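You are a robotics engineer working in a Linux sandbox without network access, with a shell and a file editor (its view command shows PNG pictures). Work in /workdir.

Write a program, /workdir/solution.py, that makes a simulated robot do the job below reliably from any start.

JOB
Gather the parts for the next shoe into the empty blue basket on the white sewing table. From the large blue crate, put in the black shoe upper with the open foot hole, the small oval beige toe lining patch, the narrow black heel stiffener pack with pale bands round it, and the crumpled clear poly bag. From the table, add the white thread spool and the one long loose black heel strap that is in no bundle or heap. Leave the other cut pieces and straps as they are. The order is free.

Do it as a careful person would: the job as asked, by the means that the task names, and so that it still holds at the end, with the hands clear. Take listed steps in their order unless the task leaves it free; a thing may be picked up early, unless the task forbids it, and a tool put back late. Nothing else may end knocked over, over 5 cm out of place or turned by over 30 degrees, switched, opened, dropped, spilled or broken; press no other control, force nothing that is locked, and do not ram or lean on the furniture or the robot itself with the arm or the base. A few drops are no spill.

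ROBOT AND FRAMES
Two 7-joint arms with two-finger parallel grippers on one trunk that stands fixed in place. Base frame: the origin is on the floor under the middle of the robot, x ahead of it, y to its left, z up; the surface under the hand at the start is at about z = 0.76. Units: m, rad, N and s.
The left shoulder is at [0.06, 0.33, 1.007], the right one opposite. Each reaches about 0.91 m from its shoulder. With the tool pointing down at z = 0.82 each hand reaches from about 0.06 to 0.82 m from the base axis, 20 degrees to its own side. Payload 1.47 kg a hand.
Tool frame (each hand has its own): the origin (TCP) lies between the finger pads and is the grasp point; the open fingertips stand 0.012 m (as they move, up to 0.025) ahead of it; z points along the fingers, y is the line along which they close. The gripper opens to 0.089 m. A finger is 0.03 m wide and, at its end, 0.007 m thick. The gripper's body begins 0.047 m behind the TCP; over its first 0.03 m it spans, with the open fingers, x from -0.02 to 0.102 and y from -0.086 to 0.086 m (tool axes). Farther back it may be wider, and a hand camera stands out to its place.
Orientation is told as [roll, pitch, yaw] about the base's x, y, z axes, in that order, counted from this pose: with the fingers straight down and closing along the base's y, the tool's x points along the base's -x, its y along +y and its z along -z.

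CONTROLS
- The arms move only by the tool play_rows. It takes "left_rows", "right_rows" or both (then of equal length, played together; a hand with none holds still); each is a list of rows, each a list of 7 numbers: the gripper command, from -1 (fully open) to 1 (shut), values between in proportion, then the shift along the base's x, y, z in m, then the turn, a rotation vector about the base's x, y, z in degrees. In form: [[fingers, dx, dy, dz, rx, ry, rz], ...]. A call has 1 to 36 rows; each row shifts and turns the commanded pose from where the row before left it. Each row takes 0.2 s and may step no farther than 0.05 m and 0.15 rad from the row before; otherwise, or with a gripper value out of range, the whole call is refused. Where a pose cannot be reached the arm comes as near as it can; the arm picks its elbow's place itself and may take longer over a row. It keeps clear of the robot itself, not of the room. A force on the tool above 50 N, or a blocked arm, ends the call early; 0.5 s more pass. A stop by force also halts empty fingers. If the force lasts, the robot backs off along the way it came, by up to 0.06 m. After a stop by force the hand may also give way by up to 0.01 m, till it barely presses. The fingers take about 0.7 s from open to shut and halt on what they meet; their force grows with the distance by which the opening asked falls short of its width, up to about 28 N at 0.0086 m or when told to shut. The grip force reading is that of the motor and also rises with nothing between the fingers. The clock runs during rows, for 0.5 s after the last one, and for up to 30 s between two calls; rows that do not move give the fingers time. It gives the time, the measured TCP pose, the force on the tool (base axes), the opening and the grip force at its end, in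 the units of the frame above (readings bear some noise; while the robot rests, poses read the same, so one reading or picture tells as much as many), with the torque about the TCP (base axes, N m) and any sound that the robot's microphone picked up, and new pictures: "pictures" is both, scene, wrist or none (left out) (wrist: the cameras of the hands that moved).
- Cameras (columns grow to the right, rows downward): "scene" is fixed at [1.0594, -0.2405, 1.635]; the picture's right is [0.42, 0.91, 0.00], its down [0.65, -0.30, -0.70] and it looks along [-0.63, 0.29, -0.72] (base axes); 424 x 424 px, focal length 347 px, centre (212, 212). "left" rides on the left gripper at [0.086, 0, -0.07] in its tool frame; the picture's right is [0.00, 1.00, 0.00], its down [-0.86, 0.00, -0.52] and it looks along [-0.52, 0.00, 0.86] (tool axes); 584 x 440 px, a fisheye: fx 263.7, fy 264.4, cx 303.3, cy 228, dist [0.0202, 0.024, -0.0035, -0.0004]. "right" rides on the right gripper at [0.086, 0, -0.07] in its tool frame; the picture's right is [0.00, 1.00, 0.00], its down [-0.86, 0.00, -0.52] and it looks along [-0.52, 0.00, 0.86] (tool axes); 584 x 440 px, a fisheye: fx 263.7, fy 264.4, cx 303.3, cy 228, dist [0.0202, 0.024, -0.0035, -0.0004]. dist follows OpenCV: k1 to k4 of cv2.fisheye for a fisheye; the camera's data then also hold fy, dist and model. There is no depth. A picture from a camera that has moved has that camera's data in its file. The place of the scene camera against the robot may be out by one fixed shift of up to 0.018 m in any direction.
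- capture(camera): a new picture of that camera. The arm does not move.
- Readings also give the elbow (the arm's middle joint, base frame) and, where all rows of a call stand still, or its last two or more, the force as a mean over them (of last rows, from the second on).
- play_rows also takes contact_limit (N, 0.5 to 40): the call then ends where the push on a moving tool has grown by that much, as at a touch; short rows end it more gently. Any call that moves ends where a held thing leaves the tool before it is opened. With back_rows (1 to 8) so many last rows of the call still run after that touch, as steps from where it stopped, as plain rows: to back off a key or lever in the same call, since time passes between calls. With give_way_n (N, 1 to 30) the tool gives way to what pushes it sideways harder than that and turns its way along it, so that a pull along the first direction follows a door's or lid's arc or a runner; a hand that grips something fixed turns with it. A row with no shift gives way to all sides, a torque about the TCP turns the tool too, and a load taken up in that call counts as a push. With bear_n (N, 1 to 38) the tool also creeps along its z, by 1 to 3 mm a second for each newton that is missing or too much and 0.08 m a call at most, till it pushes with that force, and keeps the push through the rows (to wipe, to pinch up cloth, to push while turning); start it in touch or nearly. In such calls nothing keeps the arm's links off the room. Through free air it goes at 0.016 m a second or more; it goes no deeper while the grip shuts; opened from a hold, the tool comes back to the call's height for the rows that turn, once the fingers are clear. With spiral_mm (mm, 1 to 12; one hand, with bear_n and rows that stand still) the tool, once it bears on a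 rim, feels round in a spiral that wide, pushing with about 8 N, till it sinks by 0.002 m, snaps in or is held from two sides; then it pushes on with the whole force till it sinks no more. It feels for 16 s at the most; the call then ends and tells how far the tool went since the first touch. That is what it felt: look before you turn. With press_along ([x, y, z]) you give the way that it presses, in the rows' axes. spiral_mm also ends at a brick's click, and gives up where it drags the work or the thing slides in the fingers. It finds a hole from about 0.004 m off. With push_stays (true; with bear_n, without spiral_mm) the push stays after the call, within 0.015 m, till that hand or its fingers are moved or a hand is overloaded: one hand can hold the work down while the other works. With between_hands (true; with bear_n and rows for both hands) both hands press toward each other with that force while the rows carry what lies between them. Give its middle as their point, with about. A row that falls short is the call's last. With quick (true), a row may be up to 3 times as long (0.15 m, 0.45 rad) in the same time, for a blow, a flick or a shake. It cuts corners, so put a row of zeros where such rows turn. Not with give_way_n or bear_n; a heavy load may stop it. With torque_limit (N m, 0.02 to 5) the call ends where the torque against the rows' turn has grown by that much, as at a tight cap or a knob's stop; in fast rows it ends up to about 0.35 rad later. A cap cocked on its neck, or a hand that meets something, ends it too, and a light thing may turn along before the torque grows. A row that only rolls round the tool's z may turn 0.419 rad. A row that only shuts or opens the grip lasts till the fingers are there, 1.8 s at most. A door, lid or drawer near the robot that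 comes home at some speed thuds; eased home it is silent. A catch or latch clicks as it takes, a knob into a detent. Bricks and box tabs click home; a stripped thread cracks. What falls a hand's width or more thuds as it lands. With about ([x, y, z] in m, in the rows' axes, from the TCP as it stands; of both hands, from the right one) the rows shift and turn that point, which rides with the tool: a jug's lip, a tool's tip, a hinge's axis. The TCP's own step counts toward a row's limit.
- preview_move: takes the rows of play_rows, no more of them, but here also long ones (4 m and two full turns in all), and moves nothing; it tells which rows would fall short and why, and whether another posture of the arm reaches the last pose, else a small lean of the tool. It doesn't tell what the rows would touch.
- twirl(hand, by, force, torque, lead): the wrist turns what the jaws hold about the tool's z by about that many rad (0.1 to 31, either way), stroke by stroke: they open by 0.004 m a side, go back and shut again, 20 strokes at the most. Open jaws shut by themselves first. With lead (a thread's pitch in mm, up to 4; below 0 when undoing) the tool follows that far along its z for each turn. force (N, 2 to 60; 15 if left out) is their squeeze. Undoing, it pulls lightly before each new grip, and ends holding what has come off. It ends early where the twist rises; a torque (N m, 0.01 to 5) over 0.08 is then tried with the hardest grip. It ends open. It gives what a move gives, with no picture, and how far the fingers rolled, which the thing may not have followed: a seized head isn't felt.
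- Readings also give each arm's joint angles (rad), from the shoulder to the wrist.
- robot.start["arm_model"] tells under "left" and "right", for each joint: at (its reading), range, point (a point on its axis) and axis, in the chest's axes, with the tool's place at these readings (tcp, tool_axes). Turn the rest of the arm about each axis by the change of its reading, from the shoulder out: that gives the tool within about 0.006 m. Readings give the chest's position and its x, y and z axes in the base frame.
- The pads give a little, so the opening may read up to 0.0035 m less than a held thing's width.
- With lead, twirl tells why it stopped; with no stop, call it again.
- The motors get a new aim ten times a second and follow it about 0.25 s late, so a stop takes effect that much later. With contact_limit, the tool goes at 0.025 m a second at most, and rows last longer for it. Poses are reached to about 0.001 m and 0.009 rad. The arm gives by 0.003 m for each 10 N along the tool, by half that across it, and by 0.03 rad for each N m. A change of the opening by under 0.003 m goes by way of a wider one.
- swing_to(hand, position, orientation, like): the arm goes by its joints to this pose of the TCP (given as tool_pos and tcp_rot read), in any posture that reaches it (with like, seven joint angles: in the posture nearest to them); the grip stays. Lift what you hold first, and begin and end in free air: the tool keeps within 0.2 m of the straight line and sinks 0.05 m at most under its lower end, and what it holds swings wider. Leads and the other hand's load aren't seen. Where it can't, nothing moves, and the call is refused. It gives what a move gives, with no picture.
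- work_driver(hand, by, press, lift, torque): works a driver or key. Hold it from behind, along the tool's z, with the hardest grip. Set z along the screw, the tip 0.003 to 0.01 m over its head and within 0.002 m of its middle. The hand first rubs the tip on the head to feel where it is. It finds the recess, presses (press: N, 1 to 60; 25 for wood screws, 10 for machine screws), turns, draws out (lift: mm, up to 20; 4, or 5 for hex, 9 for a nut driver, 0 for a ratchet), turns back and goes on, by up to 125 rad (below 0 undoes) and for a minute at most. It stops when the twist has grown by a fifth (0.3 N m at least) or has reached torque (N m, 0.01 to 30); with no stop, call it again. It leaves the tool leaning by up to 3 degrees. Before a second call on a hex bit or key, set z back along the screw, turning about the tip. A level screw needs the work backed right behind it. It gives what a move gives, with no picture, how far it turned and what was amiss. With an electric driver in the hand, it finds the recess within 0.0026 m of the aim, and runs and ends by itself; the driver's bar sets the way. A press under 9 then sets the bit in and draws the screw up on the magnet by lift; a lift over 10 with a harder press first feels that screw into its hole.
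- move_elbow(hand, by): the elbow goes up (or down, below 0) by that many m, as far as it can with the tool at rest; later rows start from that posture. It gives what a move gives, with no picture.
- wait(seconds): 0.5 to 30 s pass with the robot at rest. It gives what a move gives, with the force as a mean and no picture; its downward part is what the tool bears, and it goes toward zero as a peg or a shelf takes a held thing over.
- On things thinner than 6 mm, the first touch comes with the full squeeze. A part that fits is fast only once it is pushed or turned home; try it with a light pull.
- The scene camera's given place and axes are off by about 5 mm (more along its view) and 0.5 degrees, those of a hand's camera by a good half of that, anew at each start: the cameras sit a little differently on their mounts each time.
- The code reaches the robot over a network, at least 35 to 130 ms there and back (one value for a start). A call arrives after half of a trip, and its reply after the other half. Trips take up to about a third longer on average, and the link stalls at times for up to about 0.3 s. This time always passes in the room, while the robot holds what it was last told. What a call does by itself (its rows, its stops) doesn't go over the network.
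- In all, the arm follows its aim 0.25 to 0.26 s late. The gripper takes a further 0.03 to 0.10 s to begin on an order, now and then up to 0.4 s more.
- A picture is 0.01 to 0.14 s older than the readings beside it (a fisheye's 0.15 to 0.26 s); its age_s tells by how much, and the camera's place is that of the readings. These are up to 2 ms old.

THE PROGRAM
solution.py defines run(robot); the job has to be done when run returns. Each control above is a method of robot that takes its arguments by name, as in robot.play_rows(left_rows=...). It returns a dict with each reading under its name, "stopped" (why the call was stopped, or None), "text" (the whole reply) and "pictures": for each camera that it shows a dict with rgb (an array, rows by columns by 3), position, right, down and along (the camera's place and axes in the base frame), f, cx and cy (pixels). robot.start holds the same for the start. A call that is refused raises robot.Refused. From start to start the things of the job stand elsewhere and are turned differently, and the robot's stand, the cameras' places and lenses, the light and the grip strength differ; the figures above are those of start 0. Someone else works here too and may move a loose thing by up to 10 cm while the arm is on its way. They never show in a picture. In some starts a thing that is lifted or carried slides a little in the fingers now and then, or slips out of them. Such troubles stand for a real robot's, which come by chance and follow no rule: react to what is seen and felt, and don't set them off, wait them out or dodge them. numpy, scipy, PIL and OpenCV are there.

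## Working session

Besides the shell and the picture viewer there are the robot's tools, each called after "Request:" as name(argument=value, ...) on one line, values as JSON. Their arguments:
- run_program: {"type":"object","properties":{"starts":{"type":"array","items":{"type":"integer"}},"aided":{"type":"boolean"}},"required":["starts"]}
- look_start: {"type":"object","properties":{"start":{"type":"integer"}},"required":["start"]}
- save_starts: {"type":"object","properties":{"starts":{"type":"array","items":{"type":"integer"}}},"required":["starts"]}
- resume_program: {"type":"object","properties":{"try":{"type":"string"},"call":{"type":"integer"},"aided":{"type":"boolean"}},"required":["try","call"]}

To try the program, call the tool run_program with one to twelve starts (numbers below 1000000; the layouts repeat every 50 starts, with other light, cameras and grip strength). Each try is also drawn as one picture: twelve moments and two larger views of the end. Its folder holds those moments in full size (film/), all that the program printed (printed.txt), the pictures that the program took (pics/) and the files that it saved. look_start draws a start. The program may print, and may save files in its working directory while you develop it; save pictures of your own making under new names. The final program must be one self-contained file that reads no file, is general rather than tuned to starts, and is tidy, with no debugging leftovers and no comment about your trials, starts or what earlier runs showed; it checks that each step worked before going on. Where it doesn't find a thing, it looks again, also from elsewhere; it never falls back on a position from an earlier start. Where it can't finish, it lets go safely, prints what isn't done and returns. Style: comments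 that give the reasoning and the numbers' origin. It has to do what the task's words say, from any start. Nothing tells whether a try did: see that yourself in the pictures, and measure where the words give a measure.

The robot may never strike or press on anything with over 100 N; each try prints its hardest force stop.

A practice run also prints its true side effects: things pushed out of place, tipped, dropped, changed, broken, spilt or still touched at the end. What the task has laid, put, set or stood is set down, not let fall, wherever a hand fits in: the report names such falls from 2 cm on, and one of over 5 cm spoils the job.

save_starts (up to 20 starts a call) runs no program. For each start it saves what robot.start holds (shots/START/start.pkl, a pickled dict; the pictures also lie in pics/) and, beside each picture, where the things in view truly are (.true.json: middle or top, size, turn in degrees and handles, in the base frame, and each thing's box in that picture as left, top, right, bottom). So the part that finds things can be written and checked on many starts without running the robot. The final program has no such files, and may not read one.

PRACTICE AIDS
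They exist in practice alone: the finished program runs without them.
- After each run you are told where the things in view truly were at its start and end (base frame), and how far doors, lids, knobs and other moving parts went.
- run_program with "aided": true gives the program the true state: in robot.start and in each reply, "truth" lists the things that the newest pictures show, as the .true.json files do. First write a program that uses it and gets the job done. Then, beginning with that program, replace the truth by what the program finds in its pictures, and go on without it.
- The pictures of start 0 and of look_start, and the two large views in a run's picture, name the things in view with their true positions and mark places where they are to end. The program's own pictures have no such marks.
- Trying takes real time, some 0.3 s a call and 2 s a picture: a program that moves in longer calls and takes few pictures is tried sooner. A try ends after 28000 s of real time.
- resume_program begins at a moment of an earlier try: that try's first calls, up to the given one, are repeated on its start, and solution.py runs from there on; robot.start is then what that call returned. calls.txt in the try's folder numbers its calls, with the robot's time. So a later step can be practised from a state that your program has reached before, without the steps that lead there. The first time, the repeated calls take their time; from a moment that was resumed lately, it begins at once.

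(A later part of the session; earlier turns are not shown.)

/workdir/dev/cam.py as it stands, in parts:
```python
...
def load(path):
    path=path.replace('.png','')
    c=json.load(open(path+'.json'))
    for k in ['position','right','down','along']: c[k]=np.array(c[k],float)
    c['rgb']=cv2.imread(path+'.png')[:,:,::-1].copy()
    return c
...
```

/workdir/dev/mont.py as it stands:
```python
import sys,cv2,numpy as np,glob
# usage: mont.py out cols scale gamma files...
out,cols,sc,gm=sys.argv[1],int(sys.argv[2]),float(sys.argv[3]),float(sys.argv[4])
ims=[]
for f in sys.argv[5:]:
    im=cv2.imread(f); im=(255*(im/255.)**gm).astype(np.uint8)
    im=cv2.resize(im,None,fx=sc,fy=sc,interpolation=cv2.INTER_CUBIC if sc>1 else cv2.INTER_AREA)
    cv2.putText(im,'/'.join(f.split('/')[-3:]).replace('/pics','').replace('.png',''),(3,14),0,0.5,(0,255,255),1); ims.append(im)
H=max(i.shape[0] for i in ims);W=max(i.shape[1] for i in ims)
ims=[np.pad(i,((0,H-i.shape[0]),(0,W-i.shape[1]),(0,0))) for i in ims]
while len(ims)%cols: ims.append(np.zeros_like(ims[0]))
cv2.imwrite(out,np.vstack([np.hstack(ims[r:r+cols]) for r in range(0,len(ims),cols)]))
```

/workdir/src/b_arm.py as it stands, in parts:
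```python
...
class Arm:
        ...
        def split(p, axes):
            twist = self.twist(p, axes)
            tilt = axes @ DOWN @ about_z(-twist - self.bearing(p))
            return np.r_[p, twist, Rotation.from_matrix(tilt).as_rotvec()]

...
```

Request:
run_program(starts=[0,3,15,22], aided=true)

```text
start 0: the program ran to its end; ended at 300 s after 153 calls; force stops 0; side effects: none; picture: runs/008_start0/film.png
truly, at the start (base frame, m): shoe upper middle [0.536, 0.453, 0.674]; blue basket middle [0.405, -0.254, 0.813], turned -9.0 degrees; toe lining patch middle [0.648, 0.244, 0.719]; black heel stiffener pack middle [0.679, 0.247, 0.689], turned -90.0 degrees; empty poly bag middle [0.78, 0.33, 0.676]; white thread spool middle [0.516, 0.049, 0.786], turned -105.0 degrees; long loose heel strap middle [0.616, -0.004, 0.761]; eye guard middle [0.673, -0.363, 0.988], turned to 0.0 degrees (shut 0.0, open 80.0)
truly, at the end (base frame, m): shoe upper middle [0.407, -0.293, 0.777]; blue basket middle [0.405, -0.254, 0.813], turned -9.0 degrees; toe lining patch middle [0.422, -0.303, 0.77]; black heel stiffener pack middle [0.375, -0.216, 0.797], turned 81.0 degrees; empty poly bag middle [0.362, -0.278, 0.796]; white thread spool middle [0.507, -0.24, 0.79], turned 151.0 degrees; eye guard middle [0.673, -0.363, 0.988], turned to 0.0 degrees (shut 0.0, open 80.0); thread tension knob middle [0.651, -0.428, 1.062], turned to 0.0 degrees (shut -60.0, open 60.0); presser lifter middle [0.633, -0.458, 1.034], turned to -0.0 degrees (shut 0.0, open 60.0); pre-tension knob middle [0.654, -0.427, 1.115], turned to 0.0 degrees (shut -60.0, open 60.0); presser roller middle [0.722, -0.356, 0.944], turned to 0.0 degrees (shut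 0.0, open 360.0); stitch length dial middle [0.66, -0.57, 1.112], turned to 0.0 degrees (shut -60.0, open 60.0); bobbin slide plate middle [0.722, -0.4, 0.928], slid to 0.0 (shut 0.0, open 0.031); strap snippet middle [0.632, -0.389, 0.761]; strap snippet middle [0.646, -0.128, 0.761]; strap snippet middle [0.669, -0.357, 0.762]
truly, parts that move: eye guard turns from 0 (shut) to 80 (open) degrees: 0 at the start, 0 to 0 on the way, 0 at the end; stitch length dial turns from -60 (shut) to 60 (open) degrees: 0 at the start, 0 to 0 on the way, 0 at the end; pre-tension knob turns from -60 (shut) to 60 (open) degrees: 0 at the start, 0 to 0 on the way, 0 at the end; green sew key slides from 0 (shut) to 2 (open) mm: -0 at the start, -0 to -0 on the way, -0 at the end; presser lifter turns from 0 (shut) to 60 (open) degrees: -0 at the start, -0 to -0 on the way, -0 at the end; thread tension knob turns from -60 (shut) to 60 (open) degrees: 0 at the start, 0 to 0 on the way, 0 at the end; speed dial turns from -60 (shut) to 60 (open) degrees: -60 at the start, -60 to -60 on the way, -60 at the end; power switch slides from 0 (shut) to 16 (open) mm: 16 at the start, 16 to 16 on the way, 16 at the end
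All six parts are in the basket.
wall 786

start 3: the program crashed; ended at 159 s after 81 calls; force stops 2, the hardest at 63 N; side effects: basket done tipped; basket done was pushed out of place; basket done is still touched; strap is still touched; picture: runs/008_start3/film.png
truly, at the start (base frame, m): shoe upper middle [0.586, 0.404, 0.674]; blue basket middle [0.464, -0.059, 0.813], turned -3.0 degrees; toe lining patch middle [0.698, 0.194, 0.719]; black heel stiffener pack middle [0.729, 0.197, 0.689], turned -90.0 degrees; empty poly bag middle [0.83, 0.28, 0.676]; white thread spool middle [0.766, -0.023, 0.786], turned -13.0 degrees; long loose heel strap middle [0.666, -0.054, 0.762]
truly, at the end (base frame, m): shoe upper middle [0.586, 0.404, 0.674]; blue basket middle [0.189, -0.4, 0.939], turned 68.0 degrees; toe lining patch middle [0.294, -0.389, 0.769]; black heel stiffener pack middle [0.729, 0.197, 0.689], turned -90.0 degrees; empty poly bag middle [0.83, 0.28, 0.676]; long loose heel strap middle [0.254, -0.318, 1.062]; presser lifter middle [0.683, -0.508, 1.034], turned to -0.0 degrees (shut 0.0, open 60.0); thread tension knob middle [0.701, -0.478, 1.062], turned to 0.0 degrees (shut -60.0, open 60.0); pre-tension knob middle [0.704, -0.477, 1.115], turned to 0.0 degrees (shut -60.0, open 60.0)
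truly, parts that move: pre-tension knob turns from -60 (shut) to 60 (open) degrees: 0 at the start, 0 to 0 on the way, 0 at the end; thread tension knob turns from -60 (shut) to 60 (open) degrees: 0 at the start, 0 to 0 on the way, 0 at the end; presser lifter turns from 0 (shut) to 60 (open) degrees: -0 at the start, -0 to -0 on the way, -0 at the end
^^^^^^^^^^^^^^
              (with_z(p[:2], max(p[2], height)), axes), (p, axes))
              ^^^^^^^^^^^^^^^^^^^^^^^^^^^^^^^^^^^^^^^^^^^^^^^^^^^^
  File "solution.py", line 186, in move
    self.play(self.rows_through([(p, self.leaned(p, axes)[0]) for p, axes in poses], step))
    ~~~~~~~~~^^^^^^^^^^^^^^^^^^^^^^^^^^^^^^^^^^^^^^^^^^^^^^^^^^^^^^^^^^^^^^^^^^^^^^^^^^^^^^
  File "solution.py", line 161, in play
    raise Setback(stopped or "a pose was out of reach")
<run_path>.Setback: stopped in row 29 (left hand): the arm was blocked (hand on something outside); the commanded pose is now the measured one

During handling of the above exception, another exception occurred:

Traceback (most recent call last):
  File "solution.py", line 640, in run
    t=time.time();Job(Spy(robot)).do();print('wall %.0f'%(time.time()-t))
                  ~~~~~~~~~~~~~~~~~~^^
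  File "solution.py", line 579, in do
    missing = [part.name for part in PARTS if not self.gather(part)]
                                                  ~~~~~~~~~~~^^^^^^
  File "solution.py", line 568, in gather
    if self.lies_in_basket(part):
       ~~~~~~~~~~~~~~~~~~~^^^^^^
  File "solution.py", line 635, in lies_in_basket
    a.travel(with_z(self.basket.centre,CARRY_Z),a.axes if a.can_twist(self.basket.centre,a.axes) else tool_axes(np.pi));a.grip(OPEN);a.look()
    ~~~~~~~~^^^^^^^^^^^^^^^^^^^^^^^^^^^^^^^^^^^^^^^^^^^^^^^^^^^^^^^^^^^^^^^^^^^^^^^^^^^^^^^^^^^^^^^^^^^^^^^^^^^^^^^^^^^
  File "solution.py", line 193, in travel
    self.move((with_z(self.p[:2], max(self.p[2], height)), self.axes),
    ~~~~~~~~~^^^^^^^^^^^^^^^^^^^^^^^^^^^^^^^^^^^^^^^^^^^^^^^^^^^^^^^^^
  File "solution.py", line 186, in move
    self.play(self.rows_through([(p, self.leaned(p, axes)[0]) for p, axes in poses], step))
    ~~~~~~~~~^^^^^^^^^^^^^^^^^^^^^^^^^^^^^^^^^^^^^^^^^^^^^^^^^^^^^^^^^^^^^^^^^^^^^^^^^^^^^^
  File "solution.py", line 161, in play
    raise Setback(stopped or "a pose was out of reach")
<run_path>.Setback: stopped in row 4 (left hand): the force on the tool passed its limit at 63 N (the readings are from after the stop); the commanded pose is now the measured one

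start 15: the program ran to its end; ended at 337 s after 169 calls; force stops 0; side effects: none; picture: runs/008_start15/film.png
truly, at the start (base frame, m): shoe upper middle [0.536, 0.403, 0.674]; blue basket middle [0.382, -0.377, 0.813], turned 74.0 degrees; toe lining patch middle [0.648, 0.194, 0.719]; black heel stiffener pack middle [0.679, 0.197, 0.689], turned -90.0 degrees; empty poly bag middle [0.78, 0.28, 0.676]; white thread spool middle [0.579, -0.052, 0.789], turned 23.0 degrees; long loose heel strap middle [0.616, -0.054, 0.761]
truly, at the end (base frame, m): shoe upper middle [0.417, -0.376, 0.775]; blue basket middle [0.382, -0.377, 0.813], turned 74.0 degrees; toe lining patch middle [0.413, -0.417, 0.769]; black heel stiffener pack middle [0.36, -0.338, 0.798], turned 164.0 degrees; empty poly bag middle [0.446, -0.3, 0.799]; white thread spool middle [0.324, -0.465, 0.79], turned 53.0 degrees; presser lifter middle [0.633, -0.508, 1.034], turned to -0.0 degrees (shut 0.0, open 60.0); eye guard middle [0.673, -0.413, 0.988], turned to 0.0 degrees (shut 0.0, open 80.0); thread tension knob middle [0.651, -0.478, 1.062], turned to 0.0 degrees (shut -60.0, open 60.0); pre-tension knob middle [0.654, -0.477, 1.115], turned to 0.0 degrees (shut -60.0, open 60.0); presser roller middle [0.722, -0.406, 0.944], turned to 0.0 degrees (shut 0.0, open 360.0); bobbin slide plate middle [0.722, -0.45, 0.928], slid to 0.0 (shut 0.0, open 0.031); presser bar middle [0.738, -0.404, 0.994], slid to -0.0 (shut 0.0, open 0.013); stitch length dial middle [0.66, -0.62, 1.112], turned to 0.0 degrees (shut -60.0, open 60.0); green sew key middle [0.639, -0.701, 1.032], slid to -0.0 (shut 0.0, open 0.002); counter reset key middle [0.639, -0.733, 1.032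], slid to -0.0 (shut 0.0, open 0.002)
truly, parts that move: stitch length dial turns from -60 (shut) to 60 (open) degrees: 0 at the start, 0 to 0 on the way, 0 at the end; green sew key slides from 0 (shut) to 2 (open) mm: -0 at the start, -0 to -0 on the way, -0 at the end; counter reset key slides from 0 (shut) to 2 (open) mm: -0 at the start, -0 to -0 on the way, -0 at the end; yellow lamp key slides from 0 (shut) to 2 (open) mm: -0 at the start, -0 to -0 on the way, -0 at the end; speed dial turns from -60 (shut) to 60 (open) degrees: -60 at the start, -60 to -60 on the way, -60 at the end; power switch slides from 0 (shut) to 16 (open) mm: 16 at the start, 16 to 16 on the way, 16 at the end; winder shaft turns from 0 (shut) to 360 (open) degrees: 0 at the start, 0 to 0 on the way, 0 at the end; presser lifter turns from 0 (shut) to 60 (open) degrees: -0 at the start, -0 to -0 on the way, -0 at the end
toe lining patch: the fingers are empty
All six parts are in the basket.
wall 868

start 22: the program ran to its end; ended at 312 s after 167 calls; force stops 0; side effects: none; picture: runs/008_start22/film.png
truly, at the start (base frame, m): shoe upper middle [0.586, 0.503, 0.674]; blue basket middle [0.401, 0.002, 0.813], turned -2.0 degrees; toe lining patch middle [0.698, 0.294, 0.719]; black heel stiffener pack middle [0.729, 0.297, 0.689], turned -90.0 degrees; empty poly bag middle [0.83, 0.38, 0.676]; white thread spool middle [0.628, 0.03, 0.788], turned 119.0 degrees; long loose heel strap middle [0.666, 0.049, 0.761]; pre-tension knob middle [0.704, -0.377, 1.115], turned to 0.0 degrees (shut -60.0, open 60.0); eye guard middle [0.723, -0.313, 0.988], turned to 0.0 degrees (shut 0.0, open 80.0); thread tension knob middle [0.701, -0.378,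 1.062], turned to 0.0 degrees (shut -60.0, open 60.0); needle bar middle [0.772, -0.312, 1.016], slid to 0.0 (shut 0.0, open 0.032); presser lifter middle [0.683, -0.408, 1.034], turned to -0.0 degrees (shut 0.0, open 60.0); presser bar middle [0.788, -0.304, 0.994], slid to -0.0 (shut 0.0, open 0.013); presser roller middle [0.772, -0.306, 0.944], turned to 0.0 degrees (shut 0.0, open 360.0)
truly, at the end (base frame, m): shoe upper middle [0.418, -0.037, 0.777]; blue basket middle [0.401, 0.001, 0.813], turned -2.0 degrees; toe lining patch middle [0.418, -0.05, 0.769]; black heel stiffener pack middle [0.367, 0.037, 0.797], turned -91.0 degrees; empty poly bag middle [0.372, -0.032, 0.828]; white thread spool middle [0.504, 0.026, 0.79], turned -46.0 degrees; long loose heel strap middle [0.372, 0.021, 0.766]; strap snippet middle [0.666, -0.075, 0.761]; strap snippet middle [0.696, -0.078, 0.761]; pre-tension knob middle [0.704, -0.377, 1.115], turned to 0.0 degrees (shut -60.0, open 60.0); presser lifter middle [0.683, -0.408, 1.034], turned to -0.0 degrees (shut 0.0, open 60.0); thread tension knob middle [0.701, -0.378, 1.062], turned to 0.0 degrees (shut -60.0, open 60.0); pink-lined heel strap middle [0.782, -0.019, 0.778]; pink-lined heel strap middle [0.782, -0.001, 0.773]; pink-lined heel strap middle [0.782, -0.005, 0.77]; banded heel strap middle [0.77, -0.093, 0.773]
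truly, parts that move: pre-tension knob turns from -60 (shut) to 60 (open) degrees: 0 at the start, 0 to 0 on the way, 0 at the end; eye guard turns from 0 (shut) to 80 (open) degrees: 0 at the start, 0 to 0 on the way, 0 at the end; thread tension knob turns from -60 (shut) to 60 (open) degrees: 0 at the start, 0 to 0 on the way, 0 at the end; needle bar slides from 0 (shut) to 32 (open) mm: 0 at the start, 0 to 0 on the way, 0 at the end; presser lifter turns from 0 (shut) to 60 (open) degrees: -0 at the start, -0 to -0 on the way, -0 at the end; presser bar slides from 0 (shut) to 13 (open) mm: -0 at the start, -0 to -0 on the way, -0 at the end; presser roller turns from 0 (shut) to 360 (open) degrees: 0 at the start, 0 to 0 on the way, 0 at the end; stitch length dial turns from -60 (shut) to 60 (open) degrees: 0 at the start, 0 to 0 on the way, 0 at the end
toe lining patch: the fingers are empty
All six parts are in the basket.
wall 822
```

```bash
cd /workdir; sed -n '20,62p' runs/008_start3/log.txt | cut -c1-230
```

```text
33.4 play r 1 {'pictures': 'wrist'} [ 0.3392 -0.3783  1.2263] [ -0. -27.  69.] F [-0.1, -0.5, -0.5] gap 0.0889 0.1 q [-2.1 -0.9  0.6  1.7  0.9  2.5  0.8] 
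34.2 play l 1 {'pictures': 'wrist'} [ 0.5668 -0.0247  1.0001] [  -0.   24. -150.] F [0.1, 0.7, 0.4] gap 0.0405 27.8 q [ 1.   0.4 -0.3  1.5 -0.3  1.1  1.3] 
   basket [ 0.464 -0.059] -3.0
35.6 play l 3  [ 0.5668 -0.0247  1.0001] [  -0.   24. -150.] F [-0.2, 0.0, -0.3] gap 0.0405 28.0 q [ 1.   0.4 -0.3  1.5 -0.3  1.1  1.3] 
37.6 play l 7  [ 0.5663 -0.0251  0.838 ] [  -0.   24. -150.] F [0.5, 1.1, -0.1] gap 0.0405 27.9 q [ 1.   0.6 -0.3  1.7 -0.3  0.8  1.5] 
40.3 play l 12 {'contact_limit': 2} [ 0.5659 -0.0243  0.7963] [  -0.   24. -150.] F [-0.9, -0.5, 0.6] gap 0.0405 28.0 q [ 1.   0.7 -0.3  1.7 -0.3  0.7  1.5] stopped in row 11 (left hand): the force on the tool changed by as much a
41.9 play l 4  [ 0.5659 -0.0243  0.7963] [  -0.   24. -150.] F [-0.7, 0.3, 0.0] gap 0.0552 0.1 q [ 1.   0.7 -0.3  1.7 -0.3  0.7  1.5] 
43.7 play l 6  [ 0.566  -0.025   0.8778] [  -0.   24. -150.] F [0.7, -0.4, 0.7] gap 0.0552 0.0 q [ 1.   0.5 -0.3  1.7 -0.3  0.8  1.5] 
45.1 play l 4  [ 0.5651 -0.025   0.9986] [  -0.   24. -150.] F [0.0, 0.3, -0.7] gap 0.0552 0.1 q [ 1.   0.4 -0.3  1.5 -0.3  1.1  1.4] 
46.7 play l 5  [ 0.4627 -0.0602  1.    ] [  -0.   24. -150.] F [0.6, 0.9, -1.0] gap 0.0552 0.1 q [ 1.1  0.2 -0.2  1.7 -0.4  1.2  1.6] 
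47.9 play l 1  [ 0.4633 -0.0589  0.9998] [  -0.   24. -150.] F [-0.7, 0.6, -0.3] gap 0.0888 0.1 q [ 1.1  0.2 -0.3  1.7 -0.4  1.2  1.6] 
48.7 play l 1 {'pictures': 'wrist'} [ 0.4633 -0.0589  0.9998] [  -0.   24. -150.] F [-0.4, 0.7, -0.3] gap 0.0888 0.1 q [ 1.1  0.2 -0.3  1.7 -0.4  1.2  1.6] 
   -> [0.099 0.039] {'centre': [0.565, -0.025, 0.79], 'size': [0.041, 0.041, 0.052], 'yaw': 32.0, 'tilt': 0, 'foot_top_z': [0.764, 0.816]}
52.5 play l 16  [0.5986 0.0309 0.9999] [  0.   0. 151.] F [-0.1, 0.3, -1.2] gap 0.0888 0.0 q [ 0.6  0.5 -0.1  1.3  0.1  1.4 -0. ] 
53.3 play l 1  [0.5984 0.031  0.9999] [  0.   0. 151.] F [-0.1, 0.2, 0.2] gap 0.0888 0.1 q [ 0.6  0.5 -0.1  1.3  0.1  1.4 -0. ] 
54.1 play l 1 {'pictures': 'wrist'} [0.5984 0.0309 0.9999] [  0.   0. 151.] F [0.9, -0.1, 0.3] gap 0.0888 0.0 q [ 0.6  0.5 -0.1  1.3  0.1  1.4 -0. ] 
== long loose heel strap Seen(centre=array([ 0.666, -0.054]), angle=0.11710874722119476, length=0.15954672241210938, width=0.01711724281311035, base=0.76, top=0.767)
60.7 play l 29  [0.3331 0.3466 1.2355] [  0. -31. -72.] F [1.3, -1.0, 1.1] gap 0.0888 0.0 q [ 0.2 -0.7 -0.4  1.9  0.3  1.8  1.8] 
61.5 play r 1  [ 0.3391 -0.3784  1.2263] [ -0. -27.  69.] F [0.2, 0.4, 0.1] gap 0.0889 0.0 q [-2.1 -0.9  0.6  1.7  0.9  2.5  0.8] 
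67.6 play r 27  [ 0.7359 -0.0437  0.8761] [   0.    8. -173.] F [-0.2, -0.9, -1.0] gap 0.0889 0.0 q [-2.3 -1.5  1.3  0.8  1.7  1.6 -0.1] 
68.4 play r 1 {'pictures': 'wrist'} [ 0.7359 -0.044   0.8764] [   0.    8. -173.] F [-0.6, 1.2, 0.1] gap 0.0889 0.0 q [-2.3 -1.5  1.3  0.8  1.7  1.6 -0.1] 
   close Seen(centre=array([ 0.666, -0.054]), angle=0.11710874722119476, length=0.15954672241210938, width=0.01711724281311035, base=0.76, top=0.767)
69.9 play r 1  [ 0.736  -0.0441  0.8764] [   0.    8. -173.] F [-0.4, 1.1, -0.7] gap 0.0355 0.0 q [-2.3 -1.5  1.3  0.8  1.7  1.6 -0.1] 
71.3 play r 4  [ 0.7364 -0.0436  0.8051] [  -0.    8. -173.] F [0.2, 0.0, -0.2] gap 0.0355 0.1 q [-2.3 -1.6  1.3  0.8  1.8  1.6 -0.1] 
73.1 play r 8 {'contact_limit': 3} [ 0.7375 -0.0449  0.7864] [   0.    8. -173.] F [0.5, 0.8, 1.1] gap 0.0355 0.0 q [-2.3 -1.6  1.4  0.8  1.8  1.5 -0.1] stopped in row 6 (right hand): the force on the tool changed by as much as wa
75.3 play r 6 {'bear_n': 3} [ 0.7373 -0.0446  0.789 ] [   0.    8. -173.] F [0.5, -0.8, 3.5] gap 0.0025 27.6 q [-2.3 -1.6  1.4  0.9  1.8  1.5 -0.1] 
78.3 play r 11  [ 0.8081 -0.0462  0.8579] [  -4.   23. -175.] F [-0.5, -0.5, 0.2] gap 0.0025 27.9 q [-2.4 -1.6  1.3  0.8  1.8  1.3 -0.1] 
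81.7 play r 13  [ 0.5111 -0.0485  0.9976] [ -0.   8. 177.] F [-0.6, -0.8, -1.3] gap 0.0021 27.6 q [-1.5 -1.5  1.   1.8  1.4  1.9 -0.2] 
82.5 play l 1 {'pictures': 'wrist'} [0.3332 0.3466 1.2354] [  0. -31. -72.] F [-0.3, 0.3, 0.5] gap 0.0888 0.1 q [ 0.2 -0.7 -0.4  1.9  0.3  1.8  1.8] 
83.3 play r 1 {'pictures': 'wrist'} [ 0.5115 -0.0486  0.9971] [ -0.   8. 177.] F [-0.3, 0.5, -0.5] gap 0.0021 28.0 q [-1.6 -1.5  1.   1.8  1.4  1.9 -0.2] 
   basket [ 0.32  -0.059] -5.0
85.7 play r 6  [ 0.3701 -0.0529  0.9962] [ -0.   8. 175.] F [1.3, 0.8, -0.1] gap 0.0021 27.6 q [-1.1 -1.5  1.   2.1  1.2  1.9 -0.1] 
88.1 play r 8  [ 0.3851 -0.0485  0.9253] [ -3.  12. 173.] F [4.5, 0.0, 4.7] gap 0.0021 27.7 q [-0.9 -1.5  1.2  2.3  1.3  1.6 -0. ] stopped in row 7 (right hand): the force on the tool passed its limit at 55 N (the readings are fro
90.2 play r 1  [ 0.3872 -0.0485  0.9263] [ -3.  12. 173.] F [1.3, -0.6, 1.3] gap 0.0499 0.1 q [-0.9 -1.5  1.2  2.3  1.3  1.6 -0. ] 
91.2 play r 2  [ 0.386  -0.0485  0.9595] [ -2.  11. 174.] F [-0.1, -0.4, 0.2] gap 0.0499 0.1 q [-1.  -1.4  1.1  2.2  1.2  1.6 -0. ] 
92.9 play r 4  [ 0.3213 -0.0609  1.0001] [ -2.  11. 174.] F [1.5, 0.7, -0.1] gap 0.0505 0.0 q [-0.6 -1.2  1.   2.3  0.9  1.5  0.1] 
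94.1 play r 1  [ 0.3216 -0.061   1.0001] [ -2.  11. 174.] F [0.7, -0.7, 0.4] gap 0.0889 0.0 q [-0.6 -1.2  1.   2.3  0.9  1.5  0.1] 
94.9 play r 1 {'pictures': 'wrist'} [ 0.3216 -0.0609  1.0001] [ -2.  11. 174.] F [0.6, 0.0, 0.5] gap 0.0889 0.0 q [-0.6 -1.2  1.   2.3  0.9  1.5  0.1] 
   -> [0.085 0.024] {'centre': [0.351, -0.022, 0.985], 'corners': [[0.389, -0.019, 0.99], [0.31, -0.009, 0.987], [0.31, -0.023, 0.985], [0.391, -0.034, 0.989]], 'top_z': 1.001}
99.3 play r 19  [ 0.2904 -0.3629  1.2211] [  0. -25.  95.] F [-0.6, -0.7, -3.2] gap 0.0885 0.1 q [-1.1 -0.6  0.3  1.8  0.5  2.2  0.9] 
104.9 play l 25  [0.6175 0.3606 1.0003] [   0.    0. -180.] F [-1.1, -0.1, 1.4] gap 0.0888 0.0 q [ 0.4  0.3 -0.6  1.6  0.2  1.3 -0.2] 
105.7 play l 1  [0.6173 0.3607 1.0005] [   0.    0. -180.] F [0.2, -0.1, 0.4] gap 0.0888 0.0 q [ 0.4  0.3 -0.6  1.6  0.2  1.3 -0.2] 
106.5 play l 1 {'pictures': 'wrist'} [0.6173 0.3607 1.0005] [   0.    0. -180.] F [-0.1, -0.5, 0.2] gap 0.0888 0.0 q [ 0.4  0.3 -0.6  1.6  0.2  1.3 -0.2] 
```

View /workdir/runs/008_start3/film.png

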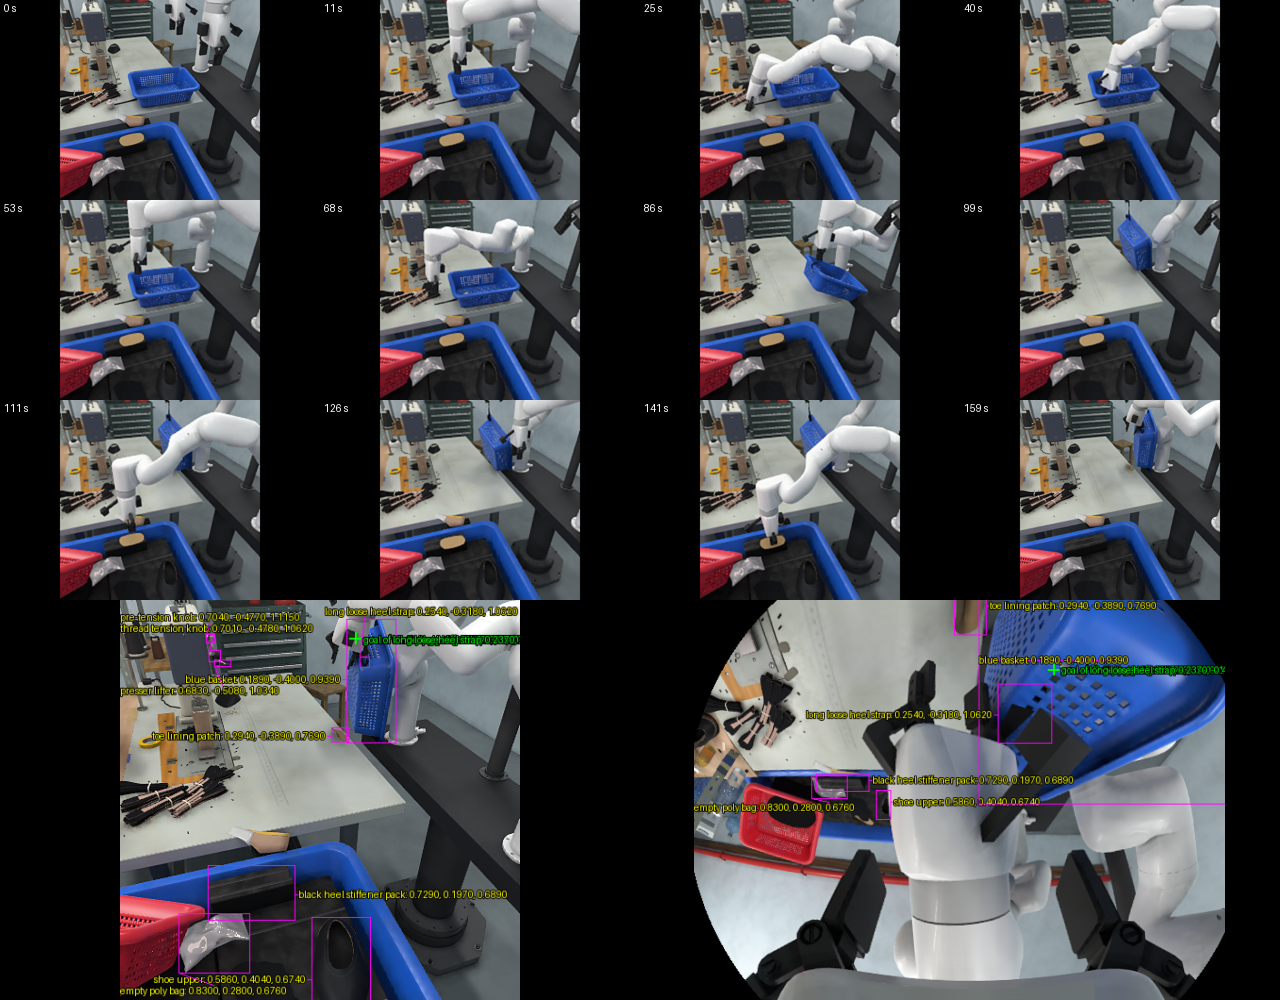

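```bash
cd /workdir; cat > dev/ds.py <<'E'
import json,glob,numpy as np,sys
sys.path.insert(0,'dev');from cam import *
def index(run):
    "list of (png, label, truth dict)"
    rec=[json.loads(l) for l in open(run+'/truth.jsonl')];out=[]
    pics=sorted(glob.glob(run+'/pics/*.png'),key=lambda f:(int(f.split('/')[-1].split('_')[0]),f));used=set()
    for f in pics:
        pos=np.array(json.load(open(f[:-4]+'.json'))['position']);cam=f.split('_')[-1][:-4]
        for i,r in enumerate(rec):
            if i not in used and r['cam']==cam[:len(r['cam'])] and np.abs(np.array(r['position'])-pos).max()<3e-4:
                used.add(i);out.append((f,r['label'],{t['name']:t for t in r['truth'] or []}));break
    return out
if __name__=='__main__':
    for f,l,t in index(sys.argv[1]): print(f.split('/')[-1],l)
E
python3 dev/ds.py runs/008_start3 | tr '\n' ';'; ls runs/008_start3/film
```

```text
000_left.png start;000_right.png start;000_scene.png start;010_left.png search white thread spool;014_left.png close white thread spool;023_right.png watch;024_left.png watch;035_left.png check white thread spool;039_left.png search long loose heel strap;045_right.png close long loose heel strap;054_left.png watch;055_right.png watch;064_right.png check long loose heel strap;070_left.png search toe lining patch;073_left.png close toe lining patch;085_left.png check toe lining patch;089_left.png search toe lining patch;092_left.png close toe lining patch;00_0s.png
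01_11s.png
02_25s.png
03_40s.png
04_53s.png
05_68s.png
06_86s.png
07_99s.png
08_111s.png
09_126s.png
10_141s.png
11_159s.png
```

```bash
cd /workdir; python3 dev/mont.py viz/a.png 2 1 0.8 runs/008_start3/pics/0{45_right,54_left,55_right}.png runs/008_start3/film/06_86s.png; grep -A12 "== long" runs/008_start0/log.txt | tail -n 0; grep -n "empty\|patch" runs/008_start15/log.txt | cut -c1-200
```

```text
66:== toe lining patch Seen(centre=array([0.64947815, 0.19415996]), angle=0.01886568752049921, length=0.09600177001953125, width=0.05614094924926758, base=0.719, top=0.719)
84:== toe lining patch Seen(centre=array([0.6485, 0.211 ]), angle=0.0, length=0.095, width=0.056, base=0.719, top=0.719)
172:== empty poly bag Seen(centre=array([0.76843896, 0.30410229]), angle=3.1327432356035687, length=0.13612741088867186, width=0.11300442504882813, base=0.659, top=0.713)
```

View /workdir/viz/a.png

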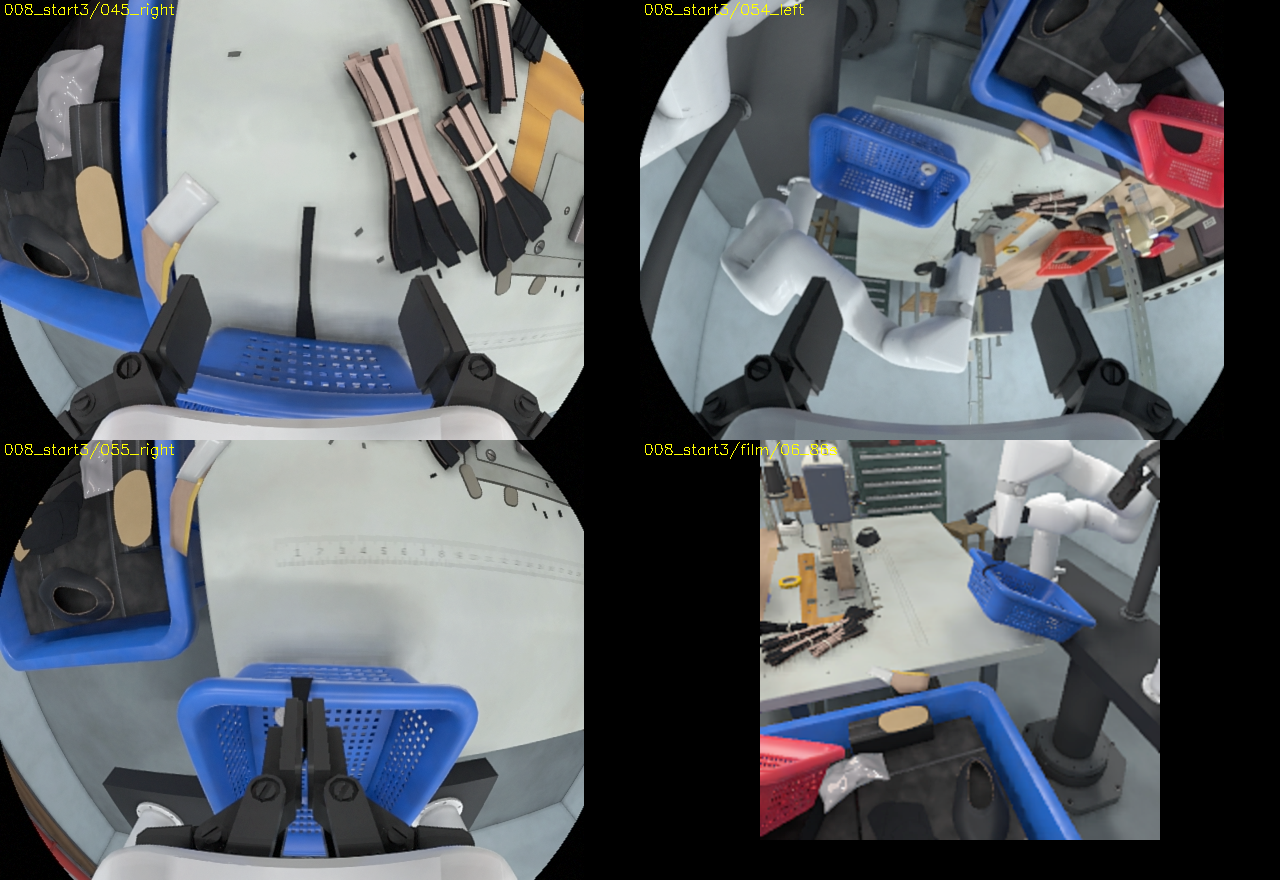

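```bash
cd /workdir; sed -n '66,78p;84,96p' runs/008_start15/log.txt | cut -c1-200; echo; grep -A11 "== toe" runs/008_start22/log.txt | cut -c1-200;  grep -A11 "== toe" runs/008_start0/log.txt | cut -c1-200
```

```text
== toe lining patch Seen(centre=array([0.64947815, 0.19415996]), angle=0.01886568752049921, length=0.09600177001953125, width=0.05614094924926758, base=0.719, top=0.719)
118.6 play l 1  [0.6191 0.3578 1.0014] [ -0.   0. 180.] F [0.5, 0.7, -0.6] gap 0.0886 0.0 q [ 0.2  0.3 -0.3  1.6  0.1  1.3 -0.1] 
121.9 play l 10  [0.6504 0.1926 0.831 ] [   0.    0. -179.] F [-0.4, -0.3, -0.1] gap 0.0886 0.0 q [ 0.4  0.6 -0.2  1.6  0.2  0.9  0.1] 
123.4 play l 1 {'pictures': 'wrist'} [0.6499 0.1923 0.8301] [   0.    0. -179.] F [0.2, 1.1, 0.1] gap 0.0886 0.1 q [ 0.4  0.6 -0.2  1.6  0.2  0.9  0.1] 
   close Seen(centre=array([0.64947815, 0.19415996]), angle=0.01886568752049921, length=0.09600177001953125, width=0.05614094924926758, base=0.719, top=0.719)
124.9 play l 1  [0.6499 0.1923 0.83  ] [   0.    0. -179.] F [-0.8, 0.2, -1.4] gap 0.04 0.1 q [ 0.4  0.6 -0.2  1.6  0.2  0.9  0.1] 
126.2 play l 4  [0.6491 0.1923 0.7596] [   0.    0. -179.] F [-0.6, -0.3, 1.0] gap 0.04 0.0 q [ 0.4  0.7 -0.2  1.6  0.2  0.8  0.1] 
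127.8 play l 7 {'contact_limit': 3} [0.6486 0.1931 0.7445] [   0.    0. -179.] F [0.2, 0.0, 0.1] gap 0.04 0.0 q [ 0.4  0.8 -0.2  1.6  0.2  0.8  0.1] stopped in row 5 (left hand): the force on the tool
130.2 play l 6 {'bear_n': 4} [0.6493 0.1927 0.7446] [   0.    0. -179.] F [-0.4, -0.5, 3.5] gap 0.0001 21.4 q [ 0.4  0.8 -0.2  1.6  0.2  0.8  0.1] 
131.4 play l 1  [0.648  0.1926 0.7431] [  -0.    0. -179.] F [-0.8, -0.9, 1.8] gap 0.05 0.0 q [ 0.4  0.8 -0.2  1.6  0.2  0.8  0.1] 
133.8 play l 9  [0.6477 0.194  0.9556] [   0.    0. -179.] F [0.0, -0.1, -0.4] gap 0.05 0.1 q [ 0.4  0.5 -0.2  1.4  0.1  1.2  0.2] 
137.9 play l 18  [ 0.3834 -0.3755  0.9971] [  24.   10. -177.] F [0.6, -0.5, 0.5] gap 0.05 0.0 q [ 1.1  0.8 -0.   0.9  0.   1.   1.2] 
139.1 play l 1  [ 0.3837 -0.3756  0.9977] [  24.   10. -177.] F [0.1, 0.2, -0.9] gap 0.0887 0.0 q [ 1.1  0.8 -0.   0.9  0.   1.   1.2] 
== toe lining patch Seen(centre=array([0.6485, 0.211 ]), angle=0.0, length=0.095, width=0.056, base=0.719, top=0.719)
147.4 play l 1  [0.6205 0.3589 0.9967] [   0.    0. -180.] F [0.6, 0.7, -0.6] gap 0.0887 0.1 q [ 0.3  0.3 -0.4  1.6  0.1  1.3 -0.1] 
149.8 play l 9  [0.6506 0.2098 0.8273] [   0.    0. -180.] F [0.1, 0.4, 0.1] gap 0.0887 0.2 q [ 0.4  0.6 -0.3  1.6  0.2  0.9  0.1] 
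150.6 play l 1 {'pictures': 'wrist'} [0.6502 0.2099 0.8269] [   0.    0. -180.] F [0.6, 0.4, 0.0] gap 0.0887 0.1 q [ 0.4  0.6 -0.3  1.6  0.2  0.9  0.1] 
   close Seen(centre=array([0.6485, 0.211 ]), angle=0.0, length=0.095, width=0.056, base=0.719, top=0.719)
152.0 play l 1  [0.6502 0.2099 0.827 ] [   0.    0. -180.] F [-0.2, 1.5, 1.1] gap 0.0401 0.1 q [ 0.4  0.6 -0.3  1.6  0.2  0.9  0.1] 
153.5 play l 4  [0.6494 0.2112 0.7554] [   0.   -0. -180.] F [-0.6, 0.2, 0.4] gap 0.0401 0.1 q [ 0.4  0.7 -0.3  1.7  0.2  0.8  0. ] 
155.0 play l 7 {'contact_limit': 3} [0.6493 0.2109 0.7445] [   0.    0. -180.] F [-0.6, 0.0, 1.9] gap 0.0401 0.2 q [ 0.4  0.8 -0.3  1.7  0.3  0.8  0. ] stopped in row 5 (left hand): the force on the t
161.5 play l 6 {'bear_n': 4} [0.6501 0.2113 0.7451] [   0.    0. -180.] F [0.4, 0.1, 4.2] gap 0.0024 7.0 q [ 0.4  0.8 -0.3  1.7  0.2  0.8  0. ] 
163.7 play l 7  [0.6483 0.2112 0.8122] [   0.   -0. -180.] F [0.7, 0.0, -0.7] gap 0.0024 7.2 q [ 0.4  0.6 -0.3  1.6  0.2  0.9  0.1] 
170.4 play l 29  [ 0.412  -0.4075  0.9982] [-24.  25.  69.] F [0.4, 0.3, -0.7] gap 0.0024 6.2 q [ 1.1  0.9  0.2  0.8 -0.2  0.8 -0.7] 
171.2 play r 1 {'pictures': 'wrist'} [ 0.3205 -0.6921  1.2245] [ -3. -23.  80.] F [-0.5, -0.5, 0.2] gap 0.0881 0.1 q [ 1.4 -0.6 -1.7  0.8 -0.3  2.2  1.2] 
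172.0 play l 1 {'pictures': 'wrist'} [ 0.4121 -0.4073  0.9981] [-24.  25.  69.] F [-0.4, 0.2, 0.1] gap 0.0024 7.0 q [ 1.1  0.9  0.2  0.8 -0.2  0.8 -0.7] 

== toe lining patch Seen(centre=array([0.69947809, 0.29415997]), angle=0.01886568752049921, length=0.09600177001953125, width=0.05614094924926758, base=0.719, top=0.719)
99.6 play l 1  [0.6208 0.3612 0.9993] [   0.   -0. -180.] F [-0.6, 0.2, 0.4] gap 0.0884 0.1 q [ 0.1  0.3 -0.2  1.6  0.1  1.3 -0.1] 
102.5 play l 8  [0.7006 0.296  0.8292] [  -0.   -0. -179.] F [-0.2, -0.2, 0.3] gap 0.0884 0.1 q [ 0.2  0.7 -0.2  1.4  0.1  1.   0. ] 
104.1 play l 1 {'pictures': 'wrist'} [0.7005 0.296  0.8291] [  -0.   -0. -179.] F [1.0, 0.2, 0.7] gap 0.0884 0.0 q [ 0.2  0.7 -0.2  1.4  0.1  1.   0. ] 
   close Seen(centre=array([0.69947809, 0.29415997]), angle=0.01886568752049921, length=0.09600177001953125, width=0.05614094924926758, base=0.719, top=0.719)
105.5 play l 1  [0.7005 0.296  0.8291] [  -0.   -0. -179.] F [1.0, 0.5, -0.4] gap 0.0404 0.0 q [ 0.2  0.7 -0.2  1.4  0.1  1.   0. ] 
106.9 play l 4  [0.7008 0.2963 0.7577] [  -0.   -0. -179.] F [1.2, 0.0, 0.7] gap 0.0404 0.0 q [ 0.2  0.8 -0.1  1.4  0.1  0.9 -0. ] 
108.4 play l 7 {'contact_limit': 3} [0.7004 0.2957 0.7446] [  -0.   -0. -179.] F [0.8, -0.9, 0.9] gap 0.0404 0.1 q [ 0.2  0.9 -0.1  1.4  0.1  0.9 -0. ] stopped in row 5 (left hand): the force on the t
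110.6 play l 6 {'bear_n': 4} [0.7012 0.2953 0.7445] [  -0.   -0. -179.] F [-1.2, -0.2, 5.1] gap 0.0 20.8 q [ 0.2  0.9 -0.1  1.4  0.1  0.9 -0. ] 
112.2 play l 1  [0.7012 0.2951 0.7443] [  -0.   -0. -179.] F [0.1, 0.9, -0.2] gap 0.0502 0.1 q [ 0.2  0.9 -0.1  1.4  0.1  0.9 -0. ] 
114.7 play l 9  [0.6995 0.2953 0.9587] [  -0.   -0. -179.] F [-0.5, 0.3, 0.1] gap 0.0502 0.1 q [ 0.2  0.6 -0.2  1.2  0.1  1.3  0. ] 
117.9 play l 13  [ 0.3982 -0.0021  0.9964] [  -0.    0. -179.] F [-0.2, 0.4, -0.2] gap 0.0502 0.1 q [ 0.6 -0.   0.1  2.  -0.   1.2  0.8] 
--
== toe lining patch Seen(centre=array([0.70051666, 0.29086508]), angle=3.1223642310452577, length=0.09605916595458984, width=0.055893512725830076, base=0.719, top=0.719)
125.6 play l 1  [0.6182 0.3578 0.9957] [  0.  -0. 180.] F [0.8, -0.8, 0.4] gap 0.0891 0.0 q [ 0.2  0.3 -0.2  1.6  0.1  1.3 -0.1] 
127.7 play l 8  [0.698  0.2908 0.8267] [  0.   0. 179.] F [0.3, 0.3, 0.2] gap 0.0891 0.1 q [ 0.2  0.7 -0.2  1.4  0.2  1.  -0.1] 
128.5 play l 1 {'pictures': 'wrist'} [0.698  0.2911 0.8257] [  0.   0. 179.] F [0.9, 0.1, -0.4] gap 0.0891 0.1 q [ 0.2  0.7 -0.2  1.4  0.2  1.  -0.1] 
   close Seen(centre=array([0.70051666, 0.29086508]), angle=3.1223642310452577, length=0.09605916595458984, width=0.055893512725830076, base=0.719, top=0.719)
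130.0 play l 1  [0.698  0.2912 0.8259] [  0.   0. 179.] F [-0.1, -0.6, -0.3] gap 0.0403 0.2 q [ 0.2  0.7 -0.2  1.4  0.2  1.  -0.1] 
131.4 play l 4  [0.7014 0.2893 0.7562] [  0.   0. 179.] F [0.0, 0.3, 1.4] gap 0.0403 0.0 q [ 0.2  0.9 -0.2  1.4  0.2  0.9 -0.1] 
132.8 play l 7 {'contact_limit': 3} [0.7004 0.2906 0.7444] [  0.   0. 179.] F [0.1, 0.9, -0.1] gap 0.0403 0.0 q [ 0.2  0.9 -0.2  1.4  0.2  0.9 -0.1] stopped in row 5 (left hand): the force on the tool
135.0 play l 6 {'bear_n': 4} [0.701  0.2893 0.7478] [  0.   0. 179.] F [1.1, -0.6, 3.8] gap 0.002 28.0 q [ 0.2  0.9 -0.2  1.4  0.2  0.9 -0.1] 
137.2 play l 7  [0.6995 0.2908 0.8141] [  0.  -0. 179.] F [0.7, 0.6, 0.0] gap 0.002 28.5 q [ 0.2  0.8 -0.2  1.4  0.2  1.  -0.1] 
141.4 play l 17  [ 0.4203 -0.0262  0.998 ] [  0.  -0. 178.] F [0.1, -0.4, -0.5] gap 0.002 27.3 q [ 0.7  0.1  0.1  1.8 -0.   1.2  0.7] 
142.1 play r 1 {'pictures': 'wrist'} [ 0.3234 -0.3444  1.2271] [ -0. -28.  78.] F [-0.7, -1.3, 0.0] gap 0.0888 0.0 q [-1.8 -0.8  0.5  1.8  0.8  2.4  0.8] 
== toe lining patch Seen(centre=array([0.64947815, 0.24415996]), angle=0.01886568752049921, length=0.09600177001953125, width=0.05614094924926758, base=0.719, top=0.719)
107.7 play l 1  [0.6179 0.3617 1.0012] [  0.  -0. 180.] F [-0.2, 1.2, 0.2] gap 0.0886 0.0 q [ 0.2  0.3 -0.3  1.6  0.1  1.3 -0.1] 
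110.0 play l 9  [0.6508 0.2447 0.8297] [  -0.   -0. -179.] F [0.4, -0.1, 0.1] gap 0.0886 0.0 q [ 0.3  0.6 -0.2  1.7  0.1  0.9  0.1] 
110.8 play l 1 {'pictures': 'wrist'} [0.6502 0.2447 0.8291] [  -0.    0. -179.] F [0.3, -0.5, 0.6] gap 0.0886 0.0 q [ 0.3  0.6 -0.2  1.7  0.1  0.9  0.1] 
   close Seen(centre=array([0.64947815, 0.24415996]), angle=0.01886568752049921, length=0.09600177001953125, width=0.05614094924926758, base=0.719, top=0.719)
112.2 play l 1  [0.6503 0.2447 0.8292] [  -0.    0. -179.] F [-0.1, -0.2, -0.2] gap 0.0396 0.0 q [ 0.3  0.6 -0.2  1.7  0.1  0.9  0.1] 
113.6 play l 4  [0.6492 0.2438 0.758 ] [  -0.   -0. -179.] F [-0.8, -0.7, 0.1] gap 0.0396 0.0 q [ 0.3  0.7 -0.2  1.7  0.2  0.8  0.1] 
115.2 play l 7 {'contact_limit': 3} [0.65   0.2443 0.7447] [  -0.    0. -179.] F [0.2, -0.3, 0.4] gap 0.0396 0.5 q [ 0.3  0.7 -0.2  1.7  0.2  0.7  0.1] stopped in row 5 (left hand): the force on the t
118.0 play l 6 {'bear_n': 4} [0.6513 0.2441 0.7451] [  -0.    0. -179.] F [0.5, -1.3, 3.6] gap 0.0023 28.2 q [ 0.3  0.7 -0.2  1.7  0.2  0.7  0.1] 
120.2 play l 7  [0.6515 0.2455 0.8118] [  -0.   -0. -179.] F [0.5, 0.2, 0.0] gap 0.0023 28.1 q [ 0.3  0.6 -0.2  1.7  0.1  0.9  0.1] 
125.4 play l 21  [ 0.4217 -0.2927  0.9984] [  9.   8. 171.] F [1.2, -0.5, -0.8] gap 0.0023 28.4 q [ 1.   0.8  0.1  0.8 -0.1  1.3  0.9] 
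126.2 play r 1 {'pictures': 'wrist'} [ 0.326  -0.5695  1.224 ] [ -0. -25.  76.] F [-0.2, -0.4, 0.2] gap 0.0889 0.0 q [-2.  -0.1  0.9  1.4  0.4  2.1  0.9] 
```

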